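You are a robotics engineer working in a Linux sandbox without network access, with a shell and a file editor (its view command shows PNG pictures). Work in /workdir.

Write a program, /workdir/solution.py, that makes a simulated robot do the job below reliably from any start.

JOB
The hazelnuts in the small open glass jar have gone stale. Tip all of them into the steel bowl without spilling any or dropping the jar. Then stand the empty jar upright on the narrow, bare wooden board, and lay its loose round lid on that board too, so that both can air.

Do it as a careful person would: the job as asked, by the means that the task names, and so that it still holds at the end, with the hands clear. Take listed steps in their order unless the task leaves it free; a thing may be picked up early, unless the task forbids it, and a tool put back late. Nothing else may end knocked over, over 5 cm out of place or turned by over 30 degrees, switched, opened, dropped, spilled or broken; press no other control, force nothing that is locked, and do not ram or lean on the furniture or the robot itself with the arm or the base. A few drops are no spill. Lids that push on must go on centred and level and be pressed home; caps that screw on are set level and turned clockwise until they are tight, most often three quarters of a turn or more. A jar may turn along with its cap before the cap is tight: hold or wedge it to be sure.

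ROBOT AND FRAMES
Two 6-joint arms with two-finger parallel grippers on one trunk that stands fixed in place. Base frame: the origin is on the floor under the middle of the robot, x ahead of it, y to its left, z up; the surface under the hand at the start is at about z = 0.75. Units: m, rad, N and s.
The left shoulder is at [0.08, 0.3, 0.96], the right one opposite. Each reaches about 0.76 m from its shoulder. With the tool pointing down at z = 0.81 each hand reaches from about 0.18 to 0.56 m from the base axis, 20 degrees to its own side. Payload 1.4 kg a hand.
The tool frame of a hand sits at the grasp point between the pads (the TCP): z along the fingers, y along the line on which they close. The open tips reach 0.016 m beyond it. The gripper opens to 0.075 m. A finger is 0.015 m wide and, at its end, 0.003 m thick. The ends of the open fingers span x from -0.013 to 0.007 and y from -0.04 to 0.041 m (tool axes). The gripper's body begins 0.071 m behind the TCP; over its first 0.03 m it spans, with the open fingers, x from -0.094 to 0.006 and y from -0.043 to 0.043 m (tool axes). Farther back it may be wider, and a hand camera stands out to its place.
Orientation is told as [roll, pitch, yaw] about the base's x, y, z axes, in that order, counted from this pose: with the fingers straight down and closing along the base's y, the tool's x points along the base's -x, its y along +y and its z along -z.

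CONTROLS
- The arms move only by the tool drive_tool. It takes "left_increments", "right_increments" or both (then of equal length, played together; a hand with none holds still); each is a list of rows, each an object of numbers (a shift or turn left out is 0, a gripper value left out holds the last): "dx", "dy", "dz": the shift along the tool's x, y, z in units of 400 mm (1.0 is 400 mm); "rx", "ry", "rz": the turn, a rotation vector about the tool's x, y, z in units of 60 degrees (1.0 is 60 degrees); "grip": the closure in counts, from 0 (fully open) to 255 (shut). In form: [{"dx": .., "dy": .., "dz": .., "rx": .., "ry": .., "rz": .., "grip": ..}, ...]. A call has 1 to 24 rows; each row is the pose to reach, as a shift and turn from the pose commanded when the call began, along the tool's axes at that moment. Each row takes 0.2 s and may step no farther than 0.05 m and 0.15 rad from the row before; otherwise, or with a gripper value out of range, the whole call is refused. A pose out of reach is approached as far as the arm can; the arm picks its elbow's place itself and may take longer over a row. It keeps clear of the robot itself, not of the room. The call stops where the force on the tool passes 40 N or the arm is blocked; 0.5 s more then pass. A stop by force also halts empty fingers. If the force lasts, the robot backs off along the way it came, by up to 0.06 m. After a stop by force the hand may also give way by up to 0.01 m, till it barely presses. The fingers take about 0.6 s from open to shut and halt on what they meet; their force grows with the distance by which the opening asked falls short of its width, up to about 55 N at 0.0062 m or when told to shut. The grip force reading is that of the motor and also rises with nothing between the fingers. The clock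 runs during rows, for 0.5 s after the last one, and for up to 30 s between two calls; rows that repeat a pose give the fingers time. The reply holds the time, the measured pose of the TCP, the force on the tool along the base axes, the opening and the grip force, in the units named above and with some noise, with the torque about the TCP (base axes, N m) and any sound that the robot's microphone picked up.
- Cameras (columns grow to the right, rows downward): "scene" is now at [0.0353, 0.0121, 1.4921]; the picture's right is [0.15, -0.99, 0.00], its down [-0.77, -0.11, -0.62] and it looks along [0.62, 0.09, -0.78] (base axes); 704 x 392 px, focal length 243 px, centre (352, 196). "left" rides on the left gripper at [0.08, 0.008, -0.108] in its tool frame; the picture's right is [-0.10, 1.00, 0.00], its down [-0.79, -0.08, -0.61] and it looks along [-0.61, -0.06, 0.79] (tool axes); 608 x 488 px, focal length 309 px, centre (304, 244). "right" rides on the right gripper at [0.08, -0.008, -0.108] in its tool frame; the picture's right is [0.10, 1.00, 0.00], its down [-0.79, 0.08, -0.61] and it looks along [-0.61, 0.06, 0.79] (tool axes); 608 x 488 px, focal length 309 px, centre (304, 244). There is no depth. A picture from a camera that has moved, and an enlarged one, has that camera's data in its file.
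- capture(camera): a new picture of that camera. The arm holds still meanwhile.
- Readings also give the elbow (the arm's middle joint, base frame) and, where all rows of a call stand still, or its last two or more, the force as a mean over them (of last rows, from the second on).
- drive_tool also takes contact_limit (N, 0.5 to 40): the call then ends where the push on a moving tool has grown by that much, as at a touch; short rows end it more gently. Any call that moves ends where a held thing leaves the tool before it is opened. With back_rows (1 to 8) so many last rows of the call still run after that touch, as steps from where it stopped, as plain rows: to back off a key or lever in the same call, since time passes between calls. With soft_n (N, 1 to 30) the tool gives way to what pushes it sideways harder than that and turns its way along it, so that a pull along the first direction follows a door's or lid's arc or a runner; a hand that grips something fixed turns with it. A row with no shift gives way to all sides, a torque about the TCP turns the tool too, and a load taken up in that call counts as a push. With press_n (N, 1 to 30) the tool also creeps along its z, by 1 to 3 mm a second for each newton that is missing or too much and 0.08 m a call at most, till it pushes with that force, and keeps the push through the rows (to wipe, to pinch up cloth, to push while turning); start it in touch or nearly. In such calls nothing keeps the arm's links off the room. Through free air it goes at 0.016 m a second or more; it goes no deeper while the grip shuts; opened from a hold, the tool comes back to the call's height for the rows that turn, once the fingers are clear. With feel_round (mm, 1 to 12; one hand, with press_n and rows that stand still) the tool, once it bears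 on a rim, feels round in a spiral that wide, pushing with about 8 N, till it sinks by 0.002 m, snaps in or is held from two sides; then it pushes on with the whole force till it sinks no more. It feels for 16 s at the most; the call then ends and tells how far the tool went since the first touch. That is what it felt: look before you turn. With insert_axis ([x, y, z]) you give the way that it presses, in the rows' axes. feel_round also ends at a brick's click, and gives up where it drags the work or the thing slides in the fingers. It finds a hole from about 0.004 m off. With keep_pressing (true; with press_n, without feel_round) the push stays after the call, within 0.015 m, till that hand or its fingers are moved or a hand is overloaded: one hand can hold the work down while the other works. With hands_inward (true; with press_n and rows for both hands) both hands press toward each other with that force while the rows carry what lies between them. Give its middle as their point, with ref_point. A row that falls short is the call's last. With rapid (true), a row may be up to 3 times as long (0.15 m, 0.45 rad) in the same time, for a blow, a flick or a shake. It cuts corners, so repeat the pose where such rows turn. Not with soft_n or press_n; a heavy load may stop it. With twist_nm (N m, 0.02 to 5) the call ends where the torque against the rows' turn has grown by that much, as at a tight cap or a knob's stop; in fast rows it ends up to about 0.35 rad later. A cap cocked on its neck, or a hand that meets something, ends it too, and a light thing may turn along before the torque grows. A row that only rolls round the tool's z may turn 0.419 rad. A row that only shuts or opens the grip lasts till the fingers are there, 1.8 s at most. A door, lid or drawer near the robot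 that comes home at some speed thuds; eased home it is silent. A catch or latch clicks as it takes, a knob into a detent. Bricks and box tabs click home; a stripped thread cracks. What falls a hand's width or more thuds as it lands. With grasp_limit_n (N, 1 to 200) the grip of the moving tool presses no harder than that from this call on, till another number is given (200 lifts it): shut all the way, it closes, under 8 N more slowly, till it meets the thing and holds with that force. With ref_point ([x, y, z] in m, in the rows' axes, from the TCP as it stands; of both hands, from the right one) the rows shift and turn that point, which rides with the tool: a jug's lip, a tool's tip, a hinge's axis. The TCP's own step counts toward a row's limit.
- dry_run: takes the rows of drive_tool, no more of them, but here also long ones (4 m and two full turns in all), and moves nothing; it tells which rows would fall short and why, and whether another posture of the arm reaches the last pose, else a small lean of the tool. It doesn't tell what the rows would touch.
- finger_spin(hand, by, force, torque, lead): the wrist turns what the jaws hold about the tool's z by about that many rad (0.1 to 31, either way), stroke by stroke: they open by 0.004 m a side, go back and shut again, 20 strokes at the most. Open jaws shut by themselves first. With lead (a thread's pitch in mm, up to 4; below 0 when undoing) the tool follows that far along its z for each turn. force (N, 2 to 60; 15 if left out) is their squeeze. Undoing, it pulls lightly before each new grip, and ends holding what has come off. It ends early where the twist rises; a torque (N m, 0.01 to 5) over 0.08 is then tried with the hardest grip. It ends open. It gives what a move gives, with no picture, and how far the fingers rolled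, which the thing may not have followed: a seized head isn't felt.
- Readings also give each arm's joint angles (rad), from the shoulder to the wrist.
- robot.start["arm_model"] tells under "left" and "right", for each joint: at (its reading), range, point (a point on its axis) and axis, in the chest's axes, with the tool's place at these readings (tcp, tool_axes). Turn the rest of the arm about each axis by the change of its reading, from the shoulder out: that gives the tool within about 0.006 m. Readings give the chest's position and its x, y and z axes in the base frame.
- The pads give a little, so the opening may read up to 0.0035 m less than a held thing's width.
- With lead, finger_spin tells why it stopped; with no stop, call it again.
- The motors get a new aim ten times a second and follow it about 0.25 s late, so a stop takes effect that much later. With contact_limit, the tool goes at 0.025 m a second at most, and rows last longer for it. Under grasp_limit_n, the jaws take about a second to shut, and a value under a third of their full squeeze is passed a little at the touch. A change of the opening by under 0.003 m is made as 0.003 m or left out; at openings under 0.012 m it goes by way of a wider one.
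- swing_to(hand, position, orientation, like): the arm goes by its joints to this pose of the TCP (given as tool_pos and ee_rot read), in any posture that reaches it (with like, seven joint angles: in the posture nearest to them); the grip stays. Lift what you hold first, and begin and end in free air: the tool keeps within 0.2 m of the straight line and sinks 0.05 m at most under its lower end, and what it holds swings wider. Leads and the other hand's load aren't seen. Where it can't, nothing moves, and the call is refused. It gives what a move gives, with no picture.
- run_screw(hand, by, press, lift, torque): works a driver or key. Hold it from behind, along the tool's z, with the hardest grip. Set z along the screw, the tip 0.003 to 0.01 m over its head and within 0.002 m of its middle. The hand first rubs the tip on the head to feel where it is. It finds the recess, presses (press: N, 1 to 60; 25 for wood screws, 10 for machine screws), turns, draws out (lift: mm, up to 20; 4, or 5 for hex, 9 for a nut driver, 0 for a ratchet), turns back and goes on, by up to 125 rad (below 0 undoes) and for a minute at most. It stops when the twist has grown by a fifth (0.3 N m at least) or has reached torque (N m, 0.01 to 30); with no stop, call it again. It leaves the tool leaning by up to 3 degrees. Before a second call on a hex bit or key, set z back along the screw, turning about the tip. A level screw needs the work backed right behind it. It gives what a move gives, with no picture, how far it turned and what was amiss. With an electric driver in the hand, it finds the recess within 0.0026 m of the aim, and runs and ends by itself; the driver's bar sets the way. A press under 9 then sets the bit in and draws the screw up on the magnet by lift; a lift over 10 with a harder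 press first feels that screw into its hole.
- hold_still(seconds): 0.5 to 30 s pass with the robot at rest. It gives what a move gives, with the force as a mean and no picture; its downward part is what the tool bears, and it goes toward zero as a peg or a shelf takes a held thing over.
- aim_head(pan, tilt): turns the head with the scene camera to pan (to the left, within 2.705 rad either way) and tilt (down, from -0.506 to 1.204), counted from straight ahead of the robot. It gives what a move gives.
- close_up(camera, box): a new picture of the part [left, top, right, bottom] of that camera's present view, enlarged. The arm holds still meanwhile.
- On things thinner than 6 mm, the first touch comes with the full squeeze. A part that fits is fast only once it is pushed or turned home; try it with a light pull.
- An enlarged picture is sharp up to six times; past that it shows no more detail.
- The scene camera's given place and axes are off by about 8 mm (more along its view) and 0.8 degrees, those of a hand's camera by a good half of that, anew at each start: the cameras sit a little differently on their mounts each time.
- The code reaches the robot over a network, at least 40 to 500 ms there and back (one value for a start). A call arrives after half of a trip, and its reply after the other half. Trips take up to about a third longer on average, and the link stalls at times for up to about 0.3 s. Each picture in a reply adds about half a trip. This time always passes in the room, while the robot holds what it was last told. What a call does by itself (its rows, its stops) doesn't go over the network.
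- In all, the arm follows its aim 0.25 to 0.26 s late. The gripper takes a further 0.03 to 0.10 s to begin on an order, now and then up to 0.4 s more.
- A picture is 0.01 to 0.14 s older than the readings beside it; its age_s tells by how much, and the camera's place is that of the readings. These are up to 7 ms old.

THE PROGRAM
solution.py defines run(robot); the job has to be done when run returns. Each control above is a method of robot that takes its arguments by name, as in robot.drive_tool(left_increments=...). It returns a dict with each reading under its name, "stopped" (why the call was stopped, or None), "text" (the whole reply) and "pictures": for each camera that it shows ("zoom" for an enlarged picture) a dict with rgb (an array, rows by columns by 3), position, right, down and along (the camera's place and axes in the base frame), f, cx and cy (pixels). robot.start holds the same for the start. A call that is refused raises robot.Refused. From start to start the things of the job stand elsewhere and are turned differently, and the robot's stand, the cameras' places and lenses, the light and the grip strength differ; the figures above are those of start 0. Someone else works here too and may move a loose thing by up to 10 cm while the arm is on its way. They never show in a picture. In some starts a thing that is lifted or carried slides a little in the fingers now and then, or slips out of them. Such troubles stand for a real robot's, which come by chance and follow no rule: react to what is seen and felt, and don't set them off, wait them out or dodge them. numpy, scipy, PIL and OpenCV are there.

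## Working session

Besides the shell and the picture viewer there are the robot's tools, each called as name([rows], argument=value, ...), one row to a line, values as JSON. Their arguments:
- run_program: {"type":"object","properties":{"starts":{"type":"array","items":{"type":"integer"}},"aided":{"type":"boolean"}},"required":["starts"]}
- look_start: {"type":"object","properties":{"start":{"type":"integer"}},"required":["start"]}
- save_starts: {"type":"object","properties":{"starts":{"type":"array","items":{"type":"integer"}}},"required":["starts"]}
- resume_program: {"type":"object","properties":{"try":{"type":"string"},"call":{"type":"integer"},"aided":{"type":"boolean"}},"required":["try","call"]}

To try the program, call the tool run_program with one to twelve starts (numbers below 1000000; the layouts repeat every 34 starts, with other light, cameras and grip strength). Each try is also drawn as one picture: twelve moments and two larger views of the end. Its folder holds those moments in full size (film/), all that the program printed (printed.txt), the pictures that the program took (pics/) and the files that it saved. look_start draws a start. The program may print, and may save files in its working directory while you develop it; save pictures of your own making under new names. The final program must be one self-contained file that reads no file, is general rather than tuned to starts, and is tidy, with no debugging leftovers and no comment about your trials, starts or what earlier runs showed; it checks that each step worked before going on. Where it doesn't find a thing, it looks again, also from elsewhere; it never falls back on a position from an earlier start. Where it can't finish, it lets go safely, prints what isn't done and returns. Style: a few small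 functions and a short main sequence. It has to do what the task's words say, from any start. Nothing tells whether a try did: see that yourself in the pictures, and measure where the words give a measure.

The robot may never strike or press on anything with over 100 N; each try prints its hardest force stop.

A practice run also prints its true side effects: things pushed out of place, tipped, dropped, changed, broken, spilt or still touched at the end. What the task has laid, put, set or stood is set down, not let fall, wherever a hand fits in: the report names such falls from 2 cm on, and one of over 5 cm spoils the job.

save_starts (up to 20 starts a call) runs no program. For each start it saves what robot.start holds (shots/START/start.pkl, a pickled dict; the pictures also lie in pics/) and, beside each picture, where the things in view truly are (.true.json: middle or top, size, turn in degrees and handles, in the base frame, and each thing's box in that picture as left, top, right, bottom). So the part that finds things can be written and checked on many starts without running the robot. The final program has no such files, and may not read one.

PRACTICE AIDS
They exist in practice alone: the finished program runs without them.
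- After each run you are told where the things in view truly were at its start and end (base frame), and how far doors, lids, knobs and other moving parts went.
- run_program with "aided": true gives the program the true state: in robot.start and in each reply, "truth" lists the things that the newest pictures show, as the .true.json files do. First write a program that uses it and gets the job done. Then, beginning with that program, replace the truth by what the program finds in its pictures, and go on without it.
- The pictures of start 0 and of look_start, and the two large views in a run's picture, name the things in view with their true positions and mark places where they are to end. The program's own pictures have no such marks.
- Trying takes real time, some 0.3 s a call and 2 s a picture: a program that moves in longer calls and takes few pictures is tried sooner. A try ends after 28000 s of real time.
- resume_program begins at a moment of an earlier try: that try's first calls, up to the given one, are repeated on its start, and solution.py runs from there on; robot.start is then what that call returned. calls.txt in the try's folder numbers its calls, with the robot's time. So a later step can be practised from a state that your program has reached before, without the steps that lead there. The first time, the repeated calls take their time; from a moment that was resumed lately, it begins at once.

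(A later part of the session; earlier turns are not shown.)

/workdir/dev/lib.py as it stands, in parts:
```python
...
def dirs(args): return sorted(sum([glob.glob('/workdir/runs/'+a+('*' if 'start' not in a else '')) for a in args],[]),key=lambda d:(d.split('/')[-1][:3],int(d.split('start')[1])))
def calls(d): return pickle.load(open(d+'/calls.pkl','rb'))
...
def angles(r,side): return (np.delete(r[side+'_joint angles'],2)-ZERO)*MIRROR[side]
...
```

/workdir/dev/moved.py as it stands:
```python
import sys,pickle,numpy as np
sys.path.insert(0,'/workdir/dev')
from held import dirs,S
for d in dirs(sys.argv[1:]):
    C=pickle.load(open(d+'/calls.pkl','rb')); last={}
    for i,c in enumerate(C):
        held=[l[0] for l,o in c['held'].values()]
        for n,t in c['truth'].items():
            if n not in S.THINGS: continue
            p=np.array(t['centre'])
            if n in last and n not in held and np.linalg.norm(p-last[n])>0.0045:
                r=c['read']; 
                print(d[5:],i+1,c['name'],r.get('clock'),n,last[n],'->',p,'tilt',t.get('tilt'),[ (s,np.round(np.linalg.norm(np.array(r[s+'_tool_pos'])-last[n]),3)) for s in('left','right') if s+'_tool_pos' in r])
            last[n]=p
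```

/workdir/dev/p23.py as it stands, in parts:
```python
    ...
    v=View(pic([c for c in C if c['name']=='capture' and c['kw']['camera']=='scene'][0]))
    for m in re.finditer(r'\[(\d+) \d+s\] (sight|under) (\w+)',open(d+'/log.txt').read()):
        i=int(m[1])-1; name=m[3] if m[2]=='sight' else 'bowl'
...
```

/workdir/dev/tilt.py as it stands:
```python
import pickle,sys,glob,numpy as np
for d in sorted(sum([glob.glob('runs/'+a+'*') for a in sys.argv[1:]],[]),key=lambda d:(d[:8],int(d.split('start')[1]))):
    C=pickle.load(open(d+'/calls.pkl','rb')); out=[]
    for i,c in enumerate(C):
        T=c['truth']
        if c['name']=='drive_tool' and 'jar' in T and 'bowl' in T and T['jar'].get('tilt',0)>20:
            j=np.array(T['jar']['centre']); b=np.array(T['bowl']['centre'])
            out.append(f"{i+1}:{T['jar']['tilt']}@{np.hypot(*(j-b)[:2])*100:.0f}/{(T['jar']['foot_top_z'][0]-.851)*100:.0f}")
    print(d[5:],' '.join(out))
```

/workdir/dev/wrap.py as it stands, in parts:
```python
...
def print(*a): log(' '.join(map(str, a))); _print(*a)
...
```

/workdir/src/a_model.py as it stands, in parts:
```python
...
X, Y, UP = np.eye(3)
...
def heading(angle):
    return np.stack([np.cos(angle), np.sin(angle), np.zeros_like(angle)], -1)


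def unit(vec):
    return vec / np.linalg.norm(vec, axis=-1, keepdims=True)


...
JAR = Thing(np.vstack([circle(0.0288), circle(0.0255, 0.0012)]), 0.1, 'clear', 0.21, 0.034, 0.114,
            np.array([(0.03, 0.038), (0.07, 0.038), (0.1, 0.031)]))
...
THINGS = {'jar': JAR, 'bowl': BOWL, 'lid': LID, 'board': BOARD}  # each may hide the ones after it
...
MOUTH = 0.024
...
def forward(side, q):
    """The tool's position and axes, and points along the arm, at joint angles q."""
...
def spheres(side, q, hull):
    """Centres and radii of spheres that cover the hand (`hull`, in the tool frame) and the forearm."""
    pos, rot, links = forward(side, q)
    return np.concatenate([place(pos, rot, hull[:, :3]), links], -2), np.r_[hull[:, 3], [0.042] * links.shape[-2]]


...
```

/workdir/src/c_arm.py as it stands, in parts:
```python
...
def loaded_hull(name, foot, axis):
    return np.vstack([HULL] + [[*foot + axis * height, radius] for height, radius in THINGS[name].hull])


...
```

```bash
cd /workdir; cat > dev/dev.py <<'E'
import sys; sys.path.insert(0,'/workdir/dev')
from lib import *
for d in dirs(sys.argv[1:]):
    C=calls(d)
    D=[(np.linalg.norm(c['dev'])*1e3,i+1) for i,c in enumerate(C) if c['name']=='drive_tool' and c.get('dev') is not None and c['held']]
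    S=[np.linalg.norm(c['dev'])*1e3 for i,c in enumerate(C) if c['name']=='swing_to']
    low=[(c['truth']['jar']['foot_top_z'][0]-.851)*1e3 for c in C if 'jar' in c['truth'] and c['truth']['jar'].get('tilt',0)>80]
    print(d[-11:],'drive',[f'{a:.0f}@{b}' for a,b in sorted(D)[::-1][:4]],'swings',len(S),'max %.0f'%max(S),'low',np.percentile(low,[0,50,100]).round(0) if low else '')
E
python dev/dev.py 025; grep -H "sees\|nuts \|pour\|Trouble\|touch\|margins\|hover\|real\|!" runs/025*/log.txt | cut -c10-170 | sed 's/\/log.txt//'; python dev/tilt.py 025 | cut -c1-300
```

```text
025_start38 drive ['31@169', '22@40', '21@39', '19@168'] swings 122 max 71 low [ 18.  51. 108.]
025_start43 drive ['35@282', '32@105', '28@61', '28@65'] swings 151 max 58 low [ 12.  49. 108.]
025_start44 drive ['45@34', '28@94', '27@49', '23@93'] swings 127 max 77 low [ 21.  51. 100.]
025_start52 drive ['28@195', '25@41', '23@40', '22@199'] swings 115 max 78 low [14. 39. 92.]
start38:[14 12s] pouring with right 154
start38:[18 29s] sees bowl [ 3. 18. 20.] 0.14
start38:[23 38s] sees jar [ -0. -21. -17.] 0.23
start38:[62 76s] pour cost 5.4 knots 11 weight 4.11
start38:[64 77s] sees bowl [ 1. 13.  2.] 0.17
start38:[114 117s] nuts 0.0046 ring 0.32 [  0.   1.   2. -57.  12. -41.]
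start38:[161 157s] hover [ 0.58  -0.237  0.762] lean 0 cost 4.8 weight 3.59
start38:[169 176s] hover [ 0.58  -0.237  0.762] lean 0 cost 4.8 weight 3.36
start38:[174 180s] touch [ 0.2 -1.8  4.1] lags [2.7 3.  2.4 4.1 8.1]
start38:[187 194s] margins [0.05, -0.043]
start38:[190 202s] sees lid [-4. -5. -6.] 0.56
start38:[209 225s] hover [ 0.703 -0.268  0.762] lean 0 cost 1.9 weight 0.00
start38:[217 242s] hover [ 0.702 -0.268  0.762] lean 0 cost 1.9 weight 0.00
start38:[222 247s] touch [ 1.5  1.  -0.5] lags [-1.4 -1.1 -3.   0.3  3.5]
start38:[235 260s] margins [0.049, 0.045]
start38:[235 260s] Done: the hazelnuts are in the bowl, and the jar and its lid are on the board.
start38:[235 260s] real 643s
start43:[14 13s] pouring with left 147
start43:[17 29s] sees bowl [ 11.   1. -20.] 0.12
start43:[19 32s] Trouble: the left hand cannot get at the jar.
start43:[32 54s] sees jar [12.  4. -2.] 0.39
start43:[60 87s] hover [0.544 0.096 0.75 ] lean 0 cost 6.9 weight 4.29
start43:[67 94s] touch [ 4.1 -2.  -0.8] lags [ 2.7  3.1  2.6  3.7  3.8  6.4 11.2]
start43:[80 109s] pouring with left 154
start43:[83 118s] sees bowl [ 2. -0. -4.] 0.42
start43:[89 130s] sees jar [0. 1. 8.] 0.34
start43:[123 169s] pour cost 5.2 knots 11 weight 3.58
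start43:[125 170s] sees bowl [5. 6. 3.] 0.21
start43:[175 220s] nuts 0.0120 ring 0.36 [ -1.   1.  -0.  69. -30.  92.]
start43:[185 230s] nuts 0.0069 ring 0.36 [ -1.   1.  -0.  64. -28.  98.]
start43:[225 272s] hover [0.558 0.097 0.75 ] lean 0 cost 6.6 weight 3.48
start43:[231 278s] touch [-0.5 -1.7  0.6] lags [-0.6  1.2  0.8  1.3  4.6]
start43:[244 295s] margins [-0.247, -0.131]
start43:[248 310s] sees jar [-22.   9.  14.] 0.38
start43:[282 350s] hover [ 0.594 -0.205  0.762] lean 0 cost 2.8 weight 3.43
start43:[290 358s] touch [ 3.6  0.3 -2.2] lags [5.6 2.3 4.9 3.9 3.4 5.7 9.8]
start43:[302 372s] margins [0.044, -0.131]
start43:[306 384s] sees lid [-7.  1.  2.] 0.59
start43:[325 408s] hover [ 0.476 -0.19   0.762] lean 0 cost 1.1 weight 0.00
start43:[333 416s] touch [ 2.4 -0.1 -2.8] lags [1.9 0.8 1.5 0.6 2.2 5.4 9.2]
start43:[345 428s] margins [0.044, 0.047]
start43:[345 428s] Done: the hazelnuts are in the bowl, and the jar and its lid are on the board.
start43:[345 428s] real 1417s
start44:[18 36s] sees jar [-10.  15.   7.] 0.37
start44:[49 77s] hover [ 0.512 -0.352  0.75 ] lean 0 cost 10.3 weight 4.17
start44:[55 84s] touch [ 3.  -0.5 -1.1] lags [2.2 1.4 2.6 1.8 4.1 6.9]
start44:[67 97s] pouring with right 154
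start44:[71 112s] sees bowl [ 3. -3.  8.] 0.40
start44:[77 126s] sees jar [-6. -1. -2.] 0.35
start44:[117 177s] pour cost 6.9 knots 11 weight 3.66
start44:[119 179s] sees bowl [4. 0. 3.] 0.18
start44:[168 235s] nuts 0.0006 ring 0.32 [ -1.  -1.  -2. -26.  30. -26.]
start44:[207 282s] hover [ 0.624 -0.246  0.762] lean 0 cost 3.8 weight 3.45
start44:[213 289s] touch [3.9 0.2 1.7] lags [0.1 3.  1.  1.7 5.7]
start44:[225 305s] margins [0.047, -0.1]
start44:[228 315s] sees lid [-2. -2. -1.] 0.54
start44:[247 343s] hover [ 0.546 -0.166  0.762] lean 0 cost 1.2 weight 0.00
start44:[253 350s] touch [-0.8  0.7 -1.9] lags [-3.8 -1.8 -0.6 -1.1  2.1]
start44:[266 365s] margins [0.047, 0.048]
start44:[266 365s] Done: the hazelnuts are in the bowl, and the jar and its lid are on the board.
start44:[266 365s] real 1129s
start52:[14 14s] pouring with left 154
start52:[18 33s] sees bowl [ 1.  6. 18.] 0.32
start52:[24 46s] sees jar [5. 7. 1.] 0.38
start52:[59 88s] pour cost 8.3 knots 11 weight 3.74
start52:[61 89s] sees bowl [ 8. -9. -7.] 0.15
start52:[110 138s] nuts 0.0062 ring 0.31 [ -4.  -2.   0.  54.   4. -17.]
start52:[150 182s] hover [0.405 0.087 0.75 ] lean 0 cost 6.5 weight 3.57
start52:[157 189s] touch [ 2.6 -3.8  2.4] lags [ 2.4  2.4  2.1  2.4  6.2 10.4]
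start52:[170 207s] margins [-0.335, -0.191]
start52:[174 221s] sees jar [ 2.  3. -5.] 0.29
start52:[196 252s] hover [ 0.675 -0.21   0.762] lean 0 cost 3.0 weight 2.96
start52:[203 259s] touch [ 1.4  4.4 -0.5] lags [6.1 1.5 2.3 2.6 4.5 7.5]
start52:[216 274s] margins [0.045, -0.192]
start52:[219 284s] sees lid [-11.  -2.  -2.] 0.58
start52:[238 310s] hover [ 0.572 -0.264  0.762] lean 0 cost 1.1 weight 0.24
start52:[244 316s] touch [ 2.6 -0.2  4.7] lags [0.2 0.3 1.2 4.4 8.7]
start52:[256 329s] margins [0.045, 0.04]
start52:[256 329s] Done: the hazelnuts are in the bowl, and the jar and its lid are on the board.
start52:[256 329s] real 764s
025_start38 
025_start43 
025_start44 
025_start52 
```

```bash
cd /workdir && cat > dev/p24.py <<'E'
import sys; sys.path.insert(0,'/workdir/dev')
from lib import *
for d in dirs(sys.argv[1:]):
    C=calls(d); out=[]
    for i,c in enumerate(C):
        T=c['truth']
        if c['name'] in('swing_to','drive_tool') and c['held'] and 'jar' in T and T['jar'].get('tilt',0)>50:
            (side,(l,off)),=c['held'].items()
            q=angles(c['read'],side)+off; pos,rot,_=forward(side,q)
            e=np.array(T['jar']['centre'])-(pos+rot@(l[2]+l[3]*JAR.height/2))
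            b=np.array([c_['truth']['bowl']['centre'] for c_ in C[:i+1] if 'bowl' in c_['truth']][-1])
            cen,r=spheres(side,q,loaded_hull('jar',l[2],l[3])); cen=cen+e
            gap=(np.hypot(np.linalg.norm(cen[:,:2]-b[:2],axis=1)-.104,cen[:,2]-.851)-r).min()
            ax=rot@l[3]; lip=pos+e+rot@(l[2]+l[3]*JAR.height)+unit(-UP+ax*ax[2])*MOUTH
            out.append((T['jar']['tilt'],gap*1e3,(lip[2]-.851)*1e3,np.linalg.norm((lip-b)[:2])*1e3))
    out=np.array(out); k=out[:,0].argmax(); fw=out[:k+1]; m=(fw[:,0]>95)&(fw[:,0]<142)
    print(d[-11:],'rim gap fw %.0f@%.0f back %.0f@%.0f'%(fw[:,1].min(),fw[fw[:,1].argmin(),0],out[k:,1].min(),out[k:][out[k:,1].argmin(),0]),'| lip z',np.percentile(fw[m,2],[0,100]).round(0) if m.any() else '','lip r',np.percentile(fw[m,3],[0,100]).round(0) if m.any() else '','max tilt',out[k,0])
E
python dev/p24.py 025
```

```text
025_start38 rim gap fw 23@57 back 38@100 | lip z [34. 74.] lip r [12. 22.] max tilt 160.0
025_start43 rim gap fw 30@64 back 38@51 | lip z [33. 74.] lip r [17. 26.] max tilt 162.0
025_start44 rim gap fw 18@70 back 20@55 | lip z [35. 68.] lip r [22. 35.] max tilt 160.0
025_start52 rim gap fw 15@58 back 17@58 | lip z [35. 62.] lip r [36. 47.] max tilt 160.0
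```

run_program(starts=[12,14,15,17,19,20,22,26,27,29,31,32], aided=true)

```text
start 12: the program ran to its end; ended at 291 s after 256 calls; force stops 0; side effects: none; picture: runs/026_start12/film.png
truly, at the start (base frame, m): hazelnuts jar middle [0.439, 0.062, 0.807], turned -103.0 degrees; mixing bowl middle [0.695, 0.08, 0.801], turned 136.0 degrees; serving board middle [0.453, -0.273, 0.756], turned -123.0 degrees; lid middle [0.296, -0.154, 0.757], turned 135.0 degrees
truly, at the end (base frame, m): hazelnuts jar middle [0.412, -0.325, 0.819], turned -151.0 degrees; mixing bowl middle [0.695, 0.08, 0.801], turned 136.0 degrees; serving board middle [0.453, -0.273, 0.756], turned -123.0 degrees; lid middle [0.485, -0.218, 0.769], turned 111.0 degrees
Done: the hazelnuts are in the bowl, and the jar and its lid are on the board.

start 14: the program ran to its end; ended at 336 s after 278 calls; force stops 0; side effects: none; picture: runs/026_start14/film.png
truly, at the start (base frame, m): hazelnuts jar middle [0.356, 0.089, 0.807], turned 6.0 degrees; mixing bowl middle [0.629, 0.18, 0.801], turned -37.0 degrees; serving board middle [0.552, -0.213, 0.756], turned 133.0 degrees; lid middle [0.303, -0.091, 0.757], turned 135.0 degrees
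truly, at the end (base frame, m): hazelnuts jar middle [0.595, -0.257, 0.819], turned -34.0 degrees; mixing bowl middle [0.629, 0.18, 0.801], turned -36.0 degrees; serving board middle [0.553, -0.213, 0.756], turned 133.0 degrees; lid middle [0.5, -0.168, 0.769], turned -177.0 degrees
Trouble: the jar is not under the hand.
Done: the hazelnuts are in the bowl, and the jar and its lid are on the board.

start 15: the program ran to its end; ended at 399 s after 293 calls; force stops 0; side effects: none; picture: runs/026_start15/film.png
truly, at the start (base frame, m): hazelnuts jar middle [0.528, -0.048, 0.807], turned -132.0 degrees; mixing bowl middle [0.65, 0.178, 0.801], turned -106.0 degrees; serving board middle [0.706, -0.316, 0.756], turned 84.0 degrees; lid middle [0.48, -0.319, 0.757], turned -180.0 degrees
truly, at the end (base frame, m): hazelnuts jar middle [0.722, -0.257, 0.819], turned -157.0 degrees; mixing bowl middle [0.65, 0.178, 0.801], turned -106.0 degrees; serving board middle [0.706, -0.316, 0.756], turned 84.0 degrees; lid middle [0.693, -0.397, 0.769], turned 180.0 degrees
Done: the hazelnuts are in the bowl, and the jar and its lid are on the board.

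start 17: the program ran to its end; ended at 202 s after 194 calls; force stops 0; side effects: none; picture: runs/026_start17/film.png
truly, at the start (base frame, m): hazelnuts jar middle [0.393, 0.033, 0.807], turned 67.0 degrees; mixing bowl middle [0.609, 0.132, 0.801], turned -129.0 degrees; serving board middle [0.376, -0.238, 0.756], turned 74.0 degrees; lid middle [0.274, -0.062, 0.757], turned 135.0 degrees
truly, at the end (base frame, m): hazelnuts jar middle [0.387, -0.186, 0.819], turned 43.0 degrees; mixing bowl middle [0.609, 0.132, 0.801], turned -129.0 degrees; serving board middle [0.376, -0.238, 0.756], turned 74.0 degrees; lid middle [0.359, -0.297, 0.769], turned 27.0 degrees
Done: the hazelnuts are in the bowl, and the jar and its lid are on the board.

start 19: the program ran to its end; ended at 297 s after 268 calls; force stops 0; side effects: none; picture: runs/026_start19/film.png
truly, at the start (base frame, m): hazelnuts jar middle [0.494, -0.336, 0.807], turned -34.0 degrees; mixing bowl middle [0.552, 0.049, 0.801], turned 66.0 degrees; serving board middle [0.69, -0.419, 0.756], turned 38.0 degrees; lid middle [0.43, -0.446, 0.757], turned -180.0 degrees
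truly, at the end (base frame, m): hazelnuts jar middle [0.715, -0.395, 0.819], turned -40.0 degrees; mixing bowl middle [0.552, 0.049, 0.801], turned 66.0 degrees; serving board middle [0.69, -0.419, 0.756], turned 37.0 degrees; lid middle [0.634, -0.459, 0.769], turned -144.0 degrees
Done: the hazelnuts are in the bowl, and the jar and its lid are on the board.

start 20: the program ran to its end; ended at 338 s after 278 calls; force stops 0; side effects: none; picture: runs/026_start20/film.png
truly, at the start (base frame, m): hazelnuts jar middle [0.474, 0.101, 0.807], turned 161.0 degrees; mixing bowl middle [0.626, 0.327, 0.801], turned 39.0 degrees; serving board middle [0.68, 0.01, 0.756], turned -36.0 degrees; lid middle [0.43, -0.173, 0.757], turned -180.0 degrees
truly, at the end (base frame, m): hazelnuts jar middle [0.708, -0.014, 0.819], turned 142.0 degrees; mixing bowl middle [0.626, 0.327, 0.801], turned 39.0 degrees; serving board middle [0.68, 0.01, 0.756], turned -36.0 degrees; lid middle [0.622, 0.051, 0.769], turned -150.0 degrees
Done: the hazelnuts are in the bowl, and the jar and its lid are on the board.

start 22: the program ran to its end; ended at 261 s after 238 calls; force stops 0; side effects: none; picture: runs/026_start22/film.png
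truly, at the start (base frame, m): hazelnuts jar middle [0.484, -0.062, 0.807], turned -71.0 degrees; mixing bowl middle [0.575, 0.2, 0.801], turned 166.0 degrees; serving board middle [0.671, -0.136, 0.756], turned 34.0 degrees; lid middle [0.48, -0.196, 0.757], turned -180.0 degrees
truly, at the end (base frame, m): hazelnuts jar middle [0.72, -0.106, 0.819], turned -85.0 degrees; mixing bowl middle [0.575, 0.2, 0.801], turned 166.0 degrees; serving board middle [0.671, -0.136, 0.756], turned 34.0 degrees; lid middle [0.622, -0.169, 0.769], turned -179.0 degrees
Done: the hazelnuts are in the bowl, and the jar and its lid are on the board.

start 26: the program ran to its end; ended at 278 s after 257 calls; force stops 0; side effects: none; picture: runs/026_start26/film.png
truly, at the start (base frame, m): hazelnuts jar middle [0.432, 0.181, 0.807], turned -172.0 degrees; mixing bowl middle [0.61, 0.321, 0.801], turned 99.0 degrees; serving board middle [0.666, -0.028, 0.756], turned 23.0 degrees; lid middle [0.443, -0.15, 0.757], turned -180.0 degrees
truly, at the end (base frame, m): hazelnuts jar middle [0.699, -0.013, 0.819], turned 157.0 degrees; mixing bowl middle [0.61, 0.321, 0.801], turned 99.0 degrees; serving board middle [0.666, -0.028, 0.756], turned 22.0 degrees; lid middle [0.606, -0.053, 0.769], turned -174.0 degrees
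Done: the hazelnuts are in the bowl, and the jar and its lid are on the board.

start 27: the program ran to its end; ended at 268 s after 232 calls; force stops 0; side effects: none; picture: runs/026_start27/film.png
truly, at the start (base frame, m): hazelnuts jar middle [0.544, 0.091, 0.807], turned 126.0 degrees; mixing bowl middle [0.531, 0.309, 0.801], turned 157.0 degrees; serving board middle [0.598, -0.189, 0.756], turned -64.0 degrees; lid middle [0.42, -0.15, 0.757], turned -180.0 degrees
truly, at the end (base frame, m): hazelnuts jar middle [0.628, -0.247, 0.819], turned 86.0 degrees; mixing bowl middle [0.531, 0.309, 0.801], turned 157.0 degrees; serving board middle [0.598, -0.189, 0.756], turned -64.0 degrees; lid middle [0.568, -0.136, 0.769], turned 119.0 degrees
Done: the hazelnuts are in the bowl, and the jar and its lid are on the board.

start 29: the program ran to its end; ended at 360 s after 276 calls; force stops 0; side effects: none; picture: runs/026_start29/film.png
truly, at the start (base frame, m): hazelnuts jar middle [0.398, 0.135, 0.807], turned 44.0 degrees; mixing bowl middle [0.702, 0.286, 0.801], turned -165.0 degrees; serving board middle [0.74, -0.167, 0.756], turned 170.0 degrees; lid middle [0.479, -0.15, 0.757], turned -180.0 degrees
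truly, at the end (base frame, m): hazelnuts jar middle [0.758, -0.162, 0.819], turned 2.0 degrees; mixing bowl middle [0.702, 0.286, 0.801], turned -165.0 degrees; serving board middle [0.74, -0.167, 0.756], turned 170.0 degrees; lid middle [0.679, -0.153, 0.769], turned 174.0 degrees
Done: the hazelnuts are in the bowl, and the jar and its lid are on the board.

start 31: the program ran to its end; ended at 319 s after 246 calls; force stops 0; side effects: none; picture: runs/026_start31/film.png
truly, at the start (base frame, m): hazelnuts jar middle [0.491, -0.081, 0.807], turned 162.0 degrees; mixing bowl middle [0.628, 0.168, 0.801], turned 148.0 degrees; serving board middle [0.731, -0.308, 0.756], turned -76.0 degrees; lid middle [0.48, -0.338, 0.757], turned -180.0 degrees
truly, at the end (base frame, m): hazelnuts jar middle [0.748, -0.378, 0.819], turned 120.0 degrees; mixing bowl middle [0.628, 0.168, 0.801], turned 148.0 degrees; serving board middle [0.731, -0.308, 0.756], turned -76.0 degrees; lid middle [0.7, -0.232, 0.769], turned -168.0 degrees
Done: the hazelnuts are in the bowl, and the jar and its lid are on the board.

start 32: the program ran to its end; ended at 256 s after 237 calls; force stops 0; side effects: none; picture: runs/026_start32/film.png
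truly, at the start (base frame, m): hazelnuts jar middle [0.356, 0.04, 0.807], turned -165.0 degrees; mixing bowl middle [0.618, 0.232, 0.801], turned 163.0 degrees; serving board middle [0.53, -0.24, 0.756], turned 143.0 degrees; lid middle [0.3, -0.088, 0.757], turned 135.0 degrees
truly, at the end (base frame, m): hazelnuts jar middle [0.556, -0.264, 0.819], turned 154.0 degrees; mixing bowl middle [0.618, 0.232, 0.801], turned 163.0 degrees; serving board middle [0.53, -0.24, 0.756], turned 143.0 degrees; lid middle [0.47, -0.202, 0.769], turned 63.0 degrees
Done: the hazelnuts are in the bowl, and the jar and its lid are on the board.
```

```bash
cd /workdir; python dev/dev.py 026; python dev/p24.py 026; python dev/moved.py 026; grep -H "nuts \|Trouble\|!" runs/026*/log.txt | cut -c10-170 | sed 's/\/log.txt//'; cat > dev/final.py <<'E'
import sys; sys.path.insert(0,'/workdir/dev')
from lib import *
for d in dirs(sys.argv[1:]):
    C=calls(d); T={}
    for c in C: T.update(c['truth'])
    b=T['board']; u=heading(np.radians(np.array(b['yaw']))); v=np.cross(UP,u); out=[]
    for n in('jar','lid'):
        o=np.array(T[n]['centre'])-b['centre']; r=THINGS[n].radius
        out.append(f"{n} along {(.12-abs(o@u)-r)*1e3:.0f} across {(.05-abs(o@v)-r)*1e3:.0f} tilt {T[n].get('tilt')}")
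    print(d[-11:],out,'gap %.0f'%((np.linalg.norm((np.array(T['jar']['centre'])-T['lid']['centre'])[:2])-.063)*1e3))
E
python dev/final.py 026 025; grep -h "sees" runs/026*/log.txt | awk '{$1="";$2="";print}' | tr -d '\n' | sed 's/  */ /g; s/sees/|/g'
```

```text
026_start12 drive ['31@193', '25@41', '22@40', '21@194'] swings 111 max 73 low [ 13.  49. 105.]
026_start14 drive ['31@59', '27@213', '22@39', '22@215'] swings 115 max 54 low [ 21.  43. 103.]
026_start15 drive ['38@34', '36@37', '32@82', '32@229'] swings 109 max 61 low [ 22.  47. 109.]
026_start17 drive ['42@41', '26@40', '25@39', '21@134'] swings 92 max 56 low [ 20.  59. 125.]
026_start19 drive ['31@207', '31@208', '27@40', '27@210'] swings 122 max 56 low [ 25.  49. 107.]
026_start20 drive ['31@211', '29@40', '26@213', '25@214'] swings 127 max 54 low [ 21.  45. 109.]
026_start22 drive ['36@40', '30@176', '30@39', '30@177'] swings 95 max 49 low [ 23.  44. 109.]
026_start26 drive ['40@41', '30@197', '28@200', '26@201'] swings 116 max 48 low [ 24.  54. 102.]
026_start27 drive ['35@40', '34@41', '30@39', '28@45'] swings 89 max 48 low [ 17.  38. 108.]
026_start29 drive ['32@217', '31@218', '29@215', '29@219'] swings 135 max 71 low [  6.  47. 104.]
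026_start31 drive ['33@39', '31@187', '30@186', '28@190'] swings 106 max 57 low [ 24.  59. 107.]
026_start32 drive ['36@40', '32@41', '27@175', '26@178'] swings 94 max 52 low [ 27.  48. 109.]
026_start12 rim gap fw 24@89 back 37@162 | lip z [31. 74.] lip r [23. 30.] max tilt 162.0
026_start14 rim gap fw 25@64 back 40@154 | lip z [36. 75.] lip r [20. 25.] max tilt 160.0
026_start15 rim gap fw 8@51 back 29@52 | lip z [41. 77.] lip r [20. 26.] max tilt 161.0
026_start17 rim gap fw 30@59 back 35@51 | lip z [37. 91.] lip r [20. 27.] max tilt 162.0
026_start19 rim gap fw 31@58 back 40@69 | lip z [35. 77.] lip r [16. 22.] max tilt 161.0
026_start20 rim gap fw 22@55 back 28@51 | lip z [41. 77.] lip r [14. 23.] max tilt 161.0
026_start22 rim gap fw 22@54 back 45@155 | lip z [43. 79.] lip r [17. 23.] max tilt 160.0
026_start26 rim gap fw 26@58 back 38@155 | lip z [36. 74.] lip r [16. 25.] max tilt 161.0
026_start27 rim gap fw 35@59 back 40@156 | lip z [38. 75.] lip r [18. 24.] max tilt 161.0
026_start29 rim gap fw 24@93 back 33@53 | lip z [28. 71.] lip r [20. 25.] max tilt 161.0
026_start31 rim gap fw 18@54 back 39@157 | lip z [36. 77.] lip r [26. 33.] max tilt 162.0
026_start32 rim gap fw 28@63 back 40@69 | lip z [38. 78.] lip r [13. 21.] max tilt 161.0
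026_start14 180 drive_tool 205.8 jar [0.365 0.086 0.807] -> [0.357 0.022 0.807] tilt 0 [('left', np.float64(0.569)), ('right', np.float64(0.092))]
start12:[111 121s] nuts 0.0029 ring 0.31 [ -3.  -1.   1. 147.  14. 102.]
start12:[256 289s] Done: the hazelnuts are in the bowl, and the jar and its lid are on the board.
start14:[111 125s] nuts 0.0040 ring 0.32 [ -5.   0.   2. 128.  35. 107.]
start14:[183 208s] Trouble: the jar is not under the hand.
start14:[278 334s] Done: the hazelnuts are in the bowl, and the jar and its lid are on the board.
start15:[150 201s] nuts 0.0000 ring 0.36 [  -3.    1.   -2. -150.   26. -124.]
start15:[293 395s] Done: the hazelnuts are in the bowl, and the jar and its lid are on the board.
start17:[95 99s] nuts 0.0015 ring 0.34 [-3. -1.  1. 46. -3. 56.]
start17:[194 200s] Done: the hazelnuts are in the bowl, and the jar and its lid are on the board.
start19:[115 120s] nuts 0.0004 ring 0.33 [  1.  -2.  -2. -29.  33. -39.]
start19:[268 295s] Done: the hazelnuts are in the bowl, and the jar and its lid are on the board.
start20:[109 117s] nuts 0.0050 ring 0.31 [ -4.  -1.  -0.  29.  33. -30.]
start20:[278 336s] Done: the hazelnuts are in the bowl, and the jar and its lid are on the board.
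start22:[106 110s] nuts 0.0010 ring 0.30 [-6. -2. -2. 86. 34. 46.]
start22:[238 259s] Done: the hazelnuts are in the bowl, and the jar and its lid are on the board.
start26:[98 105s] nuts 0.0008 ring 0.34 [-3. -0. -0.  4. 17. -1.]
start26:[257 276s] Done: the hazelnuts are in the bowl, and the jar and its lid are on the board.
start27:[89 102s] nuts 0.0055 ring 0.31 [-3. -1. -1. 37. 29.  9.]
start27:[232 266s] Done: the hazelnuts are in the bowl, and the jar and its lid are on the board.
start29:[111 140s] nuts 0.0021 ring 0.35 [-1. -2.  1. 13.  9. -2.]
start29:[276 356s] Done: the hazelnuts are in the bowl, and the jar and its lid are on the board.
start31:[107 132s] nuts 0.0093 ring 0.30 [ -3.   1.   1.  49. -67.  -5.]
start31:[117 142s] nuts 0.0075 ring 0.29 [ -3.   1.   1.  56. -75.   5.]
start31:[246 315s] Done: the hazelnuts are in the bowl, and the jar and its lid are on the board.
start32:[93 99s] nuts 0.0008 ring 0.32 [ -4.  -1.  -1. 148.   6.  73.]
start32:[237 254s] Done: the hazelnuts are in the bowl, and the jar and its lid are on the board.
025_start38 ['jar along 18 across 15 tilt 0', 'lid along 32 across 17 tilt 0'] gap 64
025_start43 ['jar along 29 across 9 tilt 0', 'lid along 31 across 17 tilt 0'] gap 54
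025_start44 ['jar along 35 across 12 tilt 0', 'lid along 25 across 18 tilt 0'] gap 54
025_start52 ['jar along 32 across 13 tilt 0', 'lid along 27 across 12 tilt 0'] gap 55
026_start12 ['jar along 20 across 10 tilt 0', 'lid along 27 across 18 tilt 0'] gap 67
026_start14 ['jar along 25 across 15 tilt 0', 'lid along 22 across 13 tilt 0'] gap 67
026_start15 ['jar along 26 across 6 tilt 0', 'lid along 9 across 17 tilt 0'] gap 80
026_start17 ['jar along 33 across 12 tilt 0', 'lid along 30 across 21 tilt 0'] gap 51
026_start19 ['jar along 52 across 12 tilt 0', 'lid along 22 across 19 tilt 0'] gap 40
026_start20 ['jar along 49 across 13 tilt 0', 'lid along 20 across 20 tilt 0'] gap 45
026_start22 ['jar along 29 across 13 tilt 0', 'lid along 32 across 21 tilt 0'] gap 54
026_start26 ['jar along 50 across 14 tilt 0', 'lid along 26 across 20 tilt 0'] gap 38
026_start27 ['jar along 21 across 14 tilt 0', 'lid along 30 across 17 tilt 0'] gap 63
026_start29 ['jar along 69 across 8 tilt 0', 'lid along 28 across 18 tilt 0'] gap 17
026_start31 ['jar along 14 across 16 tilt 0', 'lid along 10 across 9 tilt 0'] gap 91
026_start32 ['jar along 51 across 12 tilt 0', 'lid along 20 across 15 tilt 0'] gap 43
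 | bowl [-2. 1. 9.] 0.43 | jar [-2. -4. -0.] 0.36 | bowl [4. 6. 6.] 0.20 | jar [ 8. -6. -10.] 0.38 | lid [-0. 0. 1.] 0.54 | bowl [16. -7. 8.] 0.38 | jar [-3. -4. 5.] 0.27 | bowl [ 4. 7. -1.] 0.17 | jar [7. 5. 5.] 0.40 | jar [ 0. -1. -1.] 0.41 | lid [-1. 3. -1.] 0.59 | jar [-7. -6. -4.] 0.39 | bowl [ -8. -2. -14.] 0.38 | jar [9. 1. 0.] 0.37 | bowl [ 14. -7. -16.] 0.16 | jar [-8. 4. -2.] 0.40 | lid [-3. 3. -4.] 0.56 | bowl [ 0. -18. -18.] 0.37 | jar [12. -2. 9.] 0.34 | bowl [ 4. -1. 2.] 0.17 | lid [-16. -4. -0.] 0.53 | bowl [ 11. -11. -7.] 0.47 | jar [ 7. -17. -12.] 0.30 | bowl [1. 0. 3.] 0.15 | jar [-3. -2. -4.] 0.36 | lid [-4. -1. -1.] 0.59 | bowl [ 8. 3. -15.] 0.41 | jar [ 15. -11. 15.] 0.31 | bowl [ 5. -4. -0.] 0.22 | jar [ 7. 56. 20.] 0.16 | lid [ 30. -12. 1.] 0.57 | bowl [-13. 7. -7.] 0.41 | jar [6. 2. 3.] 0.34 | bowl [-0. -7. -1.] 0.21 | jar [-6. 11. 3.] 0.35 | lid [-2. 3. -1.] 0.58 | bowl [13. -0. 10.] 0.42 | jar [-11. 3. -0.] 0.34 | bowl [ 3. -1. 3.] 0.22 | jar [ 1. -2. 9.] 0.37 | lid [-9. 3. -1.] 0.59 | bowl [6. 6. 8.] 0.44 | jar [-2. -4. -0.] 0.35 | bowl [3. 1. 4.] 0.25 | jar [ 3. -12. -2.] 0.38 | lid [ 1. 5. -3.] 0.61 | bowl [-6. -8. -2.] 0.45 | jar [ 5. -1. -2.] 0.36 | bowl [ 15. -6. -12.] 0.16 | jar [-8. 11. 13.] 0.38 | lid [-7. 0. -2.] 0.59 | bowl [ 5. 3. 17.] 0.37 | jar [-11. -11. 8.] 0.29 | bowl [ 1. -0. 1.] 0.21 | jar [ 6. 2. -5.] 0.36 | lid [-0. -3. -1.] 0.56 | bowl [ 2. 12. -20.] 0.38 | jar [ 2. -1. 8.] 0.30 | bowl [ 7. 5. -0.] 0.22 | jar [-13. -11. -18.] 0.32 | lid [ 0. -5. 1.] 0.57
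```

```bash
cd /workdir && grep -v "down \[" runs/026_start14/log.txt | cut -c1-150 | head -60; grep -H "touch\|hover" runs/026*/log.txt | cut -c10-150 | sed 's/\/log.txt//'
```

```text
[10 13s] track jar [0.347 0.091 0.75 ] 0.34
[11 13s] track bowl [0.616 0.18  0.75 ] 0.44
[12 13s] track lid [ 0.292 -0.089  0.75 ] 0.49
[13 13s] track board [ 0.539 -0.21   0.75 ] 0.37
[14 13s] pouring with left 154
[17 28s] sees bowl [16. -7.  8.] 0.38
[19 30s] sight bowl [16.5 -5.1  6.7] [-3.3 -1.5] 0.44
[19 30s]    offset [-0.3 -0.   0.3  1.6 -1.1  2.2] bias [5.2 1.3 0. ] dz -0.2
[22 38s] sees jar [-3. -4.  5.] 0.27
[24 40s] sight jar [-3.  -2.7  4.4] [2.5 0.4] 0.29
[24 40s]    offset [-0.3  0.4  0.   1.3 -1.1  2.5] bias [ 3.5 -1.8  0. ] dz 2.9
[28 45s] sight jar [-0.3  0.3  0.8] [3.4 2.7] 0.26
[28 45s]    offset [-0.3  0.5 -0.1  1.3 -1.   3.1] bias [ 3.8 -1.4  0. ] dz 0.8
[32 49s] sight jar [0.4 2.2 2.3] [3.3 1.7] 0.27
[32 49s]    offset [-0.2  0.6 -0.1  1.3 -1.   3.4] bias [4.7 1.2 0. ] dz 1.8
[37 57s] width 0.0659
[39 59s] lifted, weight 4.03
[59 78s] pour cost 5.0 knots 11 weight 4.24
[61 79s] sees bowl [ 4.  7. -1.] 0.17
[111 125s] nuts 0.0040 ring 0.32 [ -5.   0.   2. 128.  35. 107.]
[154 168s] hover [0.351 0.092 0.75 ] lean 0 cost 6.3 weight 3.59
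[155 168s] track board [ 0.544 -0.209  0.75 ] 0.38
[161 174s] touch [ 5.6 -1.9  2.5] lags [ 5.1  4.5  4.   4.   7.4 10.5]
[169 187s] track jar [0.359 0.088 0.75 ] 0.34
[170 187s] track bowl [0.621 0.18  0.75 ] 0.41
[171 187s] track lid [ 0.296 -0.088  0.75 ] 0.49
[172 187s] track board [ 0.544 -0.209  0.75 ] 0.37
[173 187s] margins [-0.224, -0.137]
[173 187s] carry jar 3.2 ('right', 55, array([ 0.58708422, -0.25639003,  0.762     ]))
[177 201s] sees jar [7. 5. 5.] 0.40
[179 204s] sight jar [7.2 5.1 5.5] [-0.  -3.4] 0.42
[179 204s]    offset [-0.1  0.1  0.3  1.3 -0.9  2.4] bias [1.4 3.  0. ] dz -0.2
[183 208s] sight jar [16.6 -3.6 -9.7] [1.7 3.3] 0.05
[183 208s] Trouble: the jar is not under the hand.
[189 219s] track jar [0.348 0.026 0.75 ] 0.38
[190 219s] track bowl [0.618 0.182 0.75 ] 0.42
[191 219s] track lid [ 0.293 -0.086  0.75 ] 0.49
[192 219s] track board [ 0.541 -0.207  0.75 ] 0.37
[193 219s] carry jar 3.2 ('right', 55, array([ 0.49716929, -0.16008464,  0.762     ]))
[197 232s] sees jar [ 0. -1. -1.] 0.41
[199 234s] sight jar [ 0.9 -0.4 -1.4] [-0.2  0.2] 0.42
[199 234s]    offset [-0.1  0.1  0.3  1.2 -0.9  2.4] bias [2.9 2.9 0. ] dz -0.8
[203 239s] sight jar [ 3.1 -0.1 -1.8] [-1.7 -1. ] 0.40
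[203 239s]    offset [-0.2 -0.   0.3  1.  -0.8  3.8] bias [6.3 3.4 0. ] dz -1.3
[207 243s] sight jar [-1.8 -1.7  0.6] [-0.2  0.8] 0.40
[207 243s]    offset [-0.2  0.   0.4  0.8 -0.7  3.8] bias [5.1 2.1 0. ] dz 0.5
[212 250s] width 0.0668
[214 252s] lifted, weight 3.43
[216 259s] hover [ 0.588 -0.255  0.762] lean 0 cost 3.0 weight 3.27
[217 259s] track board [ 0.543 -0.207  0.75 ] 0.28
[223 265s] touch [ 2.   1.2 -0.6] lags [0.6 0.1 0.7 1.4 3.5 7.4]
[231 277s] track jar [ 0.599 -0.259  0.75 ] 0.39
[232 277s] track bowl [0.622 0.181 0.75 ] 0.40
[233 277s] track lid [ 0.297 -0.087  0.75 ] 0.49
[234 277s] track board [ 0.544 -0.208  0.75 ] 0.29
[235 277s] margins [0.049, -0.137]
[235 277s] carry lid 1.9 ('right', 75, array([ 0.5004598 , -0.16074907,  0.762     ]))
[238 287s] sees lid [-1.  3. -1.] 0.59
[240 289s] sight lid [-1.8  2.  -0.7] [0.8 1.4] 0.59
[240 289s]    offset [ 0.   0.   0.3  0.8 -0.2  4.4] bias [4.3 3.6 0. ] dz -0.6
start12:[152 161s] hover [0.432 0.059 0.75 ] lean 0 cost 6.2 weight 3.43
start12:[160 168s] touch [ 3.2 -2.9 -1.4] lags [ 4.4  4.4  4.   3.7  4.4  7.4 10.6]
start12:[196 223s] hover [ 0.423 -0.324  0.762] lean 0 cost 2.9 weight 3.73
start12:[203 229s] touch [ 1.7  1.6 -2.8] lags [-0.5  0.1 -0.1 -0.1  1.5  5.2]
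start12:[237 271s] hover [ 0.497 -0.22   0.762] lean 0 cost 1.1 weight 0.56
start12:[244 277s] touch [ 1.   2.3 -1.8] lags [1.4 1.1 0.5 1.1 2.2 6.2]
start14:[154 168s] hover [0.351 0.092 0.75 ] lean 0 cost 6.3 weight 3.59
start14:[161 174s] touch [ 5.6 -1.9  2.5] lags [ 5.1  4.5  4.   4.   7.4 10.5]
start14:[216 259s] hover [ 0.588 -0.255  0.762] lean 0 cost 3.0 weight 3.27
start14:[223 265s] touch [ 2.   1.2 -0.6] lags [0.6 0.1 0.7 1.4 3.5 7.4]
start14:[257 312s] hover [ 0.502 -0.16   0.762] lean 0 cost 1.3 weight 0.00
start14:[265 319s] touch [-3.9 -1.5 -2.9] lags [3.7 0.2 0.4 1.1 2.5 5.1 9.1]
start15:[37 62s] hover [ 0.416 -0.032  0.75 ] lean 0 cost 6.8 weight 3.91
start15:[43 68s] touch [1.7 1.9 0.9] lags [3.1 2.7 2.4 2.4 4.6 8.9]
start15:[189 245s] hover [ 0.424 -0.036  0.75 ] lean 0 cost 7.9 weight 3.64
start15:[196 252s] touch [ 2.4 -2.1  0.7] lags [3.6 3.3 4.1 5.1 4.6 8.7]
start15:[232 313s] hover [ 0.72  -0.255  0.762] lean 0 cost 3.9 weight 3.46
start15:[239 320s] touch [ 3.1  4.5 -0.1] lags [-0.5 -0.6 -0.7  1.4  4.1  7.9]
start15:[274 374s] hover [ 0.695 -0.394  0.762] lean 0 cost 1.9 weight 0.77
start15:[280 380s] touch [ 0.9  0.2 -0.8] lags [-1.6 -2.2 -2.  -1.5  3.2]
start17:[134 132s] hover [ 0.403 -0.186  0.762] lean 0 cost 4.0 weight 3.57
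start17:[139 136s] touch [0.3 0.4 4.7] lags [-1.7 -0.9  1.8  4.7]
start17:[175 185s] hover [ 0.362 -0.294  0.762] lean 0 cost 1.4 weight 0.27
start17:[182 190s] touch [-0.2  0.4 -1.8] lags [-0.1 -0.4 -0.9 -0.7  2.2  6.2]
start19:[161 161s] hover [ 0.497 -0.339  0.75 ] lean 0 cost 7.1 weight 3.48
start19:[169 178s] hover [ 0.497 -0.339  0.75 ] lean 0 cost 7.1 weight 3.82
start19:[175 184s] touch [1.  0.  1.8] lags [1.9 2.4 2.9 2.3 6.  9.8]
start19:[210 232s] hover [ 0.717 -0.404  0.762] lean 0 cost 3.6 weight 2.92
start19:[215 236s] touch [ 0.4 -1.3  1.8] lags [-5.1 -2.1 -0.6  1.8]
start19:[250 279s] hover [ 0.637 -0.465  0.762] lean 0 cost 1.5 weight 0.58
start19:[256 284s] touch [0.2 0.9 2. ] lags [ 2.2  0.9 -0.3  2.7  6. ]
start20:[149 154s] hover [0.483 0.094 0.75 ] lean 0 cost 7.8 weight 3.36
start20:[156 160s] touch [ 3.9 -1.5  0.8] lags [3.1 5.  3.6 3.9 4.6 8.8]
start20:[211 240s] hover [ 0.689 -0.018  0.762] lean 0 cost 3.2 weight 2.76
start20:[217 245s] touch [2.6 1.4 2.2] lags [-2.4 -0.2 -0.2  1.1  6.2]
start20:[259 316s] hover [0.628 0.039 0.762] lean 0 cost 1.3 weight 0.31
start20:[265 321s] touch [ 0.4  0.6 -0.9] lags [-1.5 -3.5 -2.5 -0.5  3.1]
start22:[131 135s] hover [ 0.49  -0.065  0.75 ] lean 0 cost 7.2 weight 3.60
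start22:[137 140s] touch [ 0.2 -0.5  2.1] lags [ 0.5  0.3 -0.5  2.2  6.1]
start22:[177 192s] hover [ 0.716 -0.118  0.762] lean 0 cost 3.0 weight 2.74
start22:[184 198s] touch [3.1 1.9 3.5] lags [ 3.2  2.2  2.4  3.5  6.6 11.5]
start22:[219 242s] hover [ 0.619 -0.177  0.762] lean 0 cost 1.2 weight 0.00
start22:[225 246s] touch [-0.2 -0.5  0.1] lags [-0.2 -2.8 -2.3 -0.4  4.1]
start26:[139 140s] hover [0.425 0.19  0.75 ] lean 0 cost 7.4 weight 3.63
start26:[146 146s] touch [ 3.6 -2.1  1.6] lags [2.  2.1 2.1 2.2 5.6 9.6]
start26:[197 208s] hover [ 0.693 -0.016  0.762] lean 0 cost 3.4 weight 2.88
start26:[203 212s] touch [ 1.3 -0.1  1. ] lags [-0.2 -2.5  0.1  1.2  5. ]
start26:[238 257s] hover [ 0.597 -0.045  0.762] lean 0 cost 1.4 weight 0.00
start26:[244 262s] touch [-0.8  1.1 -1.1] lags [-3.4 -3.4 -1.6 -0.5  2.9]
start27:[113 127s] hover [0.538 0.09  0.75 ] lean 0 cost 6.7 weight 3.29
start27:[119 132s] touch [-1.3  0.9  1.2] lags [-0.9  0.  -0.9  0.   5.2]
start27:[171 197s] hover [ 0.621 -0.246  0.762] lean 0 cost 3.1 weight 3.29
start27:[178 203s] touch [ 3.5  1.3 -1.3] lags [-1.1 -0.2  0.1  1.   2.2  6.7]
start27:[212 247s] hover [ 0.571 -0.135  0.762] lean 0 cost 1.3 weight 0.00
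start27:[219 252s] touch [-1.  -0.4 -0.1] lags [ 1.3 -0.5  0.3  0.8  4.3  7.9]
start29:[152 185s] hover [0.4   0.133 0.75 ] lean 0 cost 8.4 weight 3.69
start29:[159 192s] touch [ 2.4 -2.4 -0.1] lags [2.7 2.4 2.1 2.2 4.  7.9]
start29:[215 272s] hover [ 0.756 -0.172  0.762] lean 0 cost 4.1 weight 2.44
start29:[221 279s] touch [-0.   1.6 -0.9] lags [-5.6 -4.4 -3.6 -0.8  3.1]
start29:[256 333s] hover [ 0.671 -0.154  0.762] lean 0 cost 1.7 weight 0.00
start29:[263 341s] touch [ 0.6  1.3 -2.7] lags [-0.6 -3.7 -2.3 -3.2  1.2  5.3]
start31:[142 172s] hover [ 0.485 -0.08   0.75 ] lean 0 cost 7.9 weight 3.42
start31:[148 178s] touch [0.4 0.3 0.9] lags [-0.6  1.2 -1.2  2.1  4.9]
start31:[187 239s] hover [ 0.746 -0.372  0.762] lean 0 cost 4.1 weight 2.90
start31:[193 245s] touch [ 1.9 -1.7  1.5] lags [ 0.4 -1.8 -1.3  1.6  5.5]
start31:[228 296s] hover [ 0.702 -0.232  0.762] lean 0 cost 2.0 weight 0.00
start31:[233 300s] touch [1.1 0.9 3.4] lags [-0.8 -4.1 -1.   3.4]
start32:[135 135s] hover [0.368 0.036 0.75 ] lean 0 cost 6.3 weight 3.45
start32:[142 141s] touch [ 4.  -2.4  2.4] lags [ 1.1  2.1  2.9  2.   5.8 10.4]
start32:[178 190s] hover [ 0.584 -0.264  0.762] lean 0 cost 2.9 weight 3.19
start32:[185 196s] touch [-2.8  1.6 -0. ] lags [2.2 0.9 1.  1.6 4.  8. ]
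start32:[219 239s] hover [ 0.496 -0.203  0.762] lean 0 cost 1.5 weight 0.03
start32:[225 243s] touch [-2.5  0.   0.1] lags [-1.2  0.1 -1.4  0.1  4.1]
```

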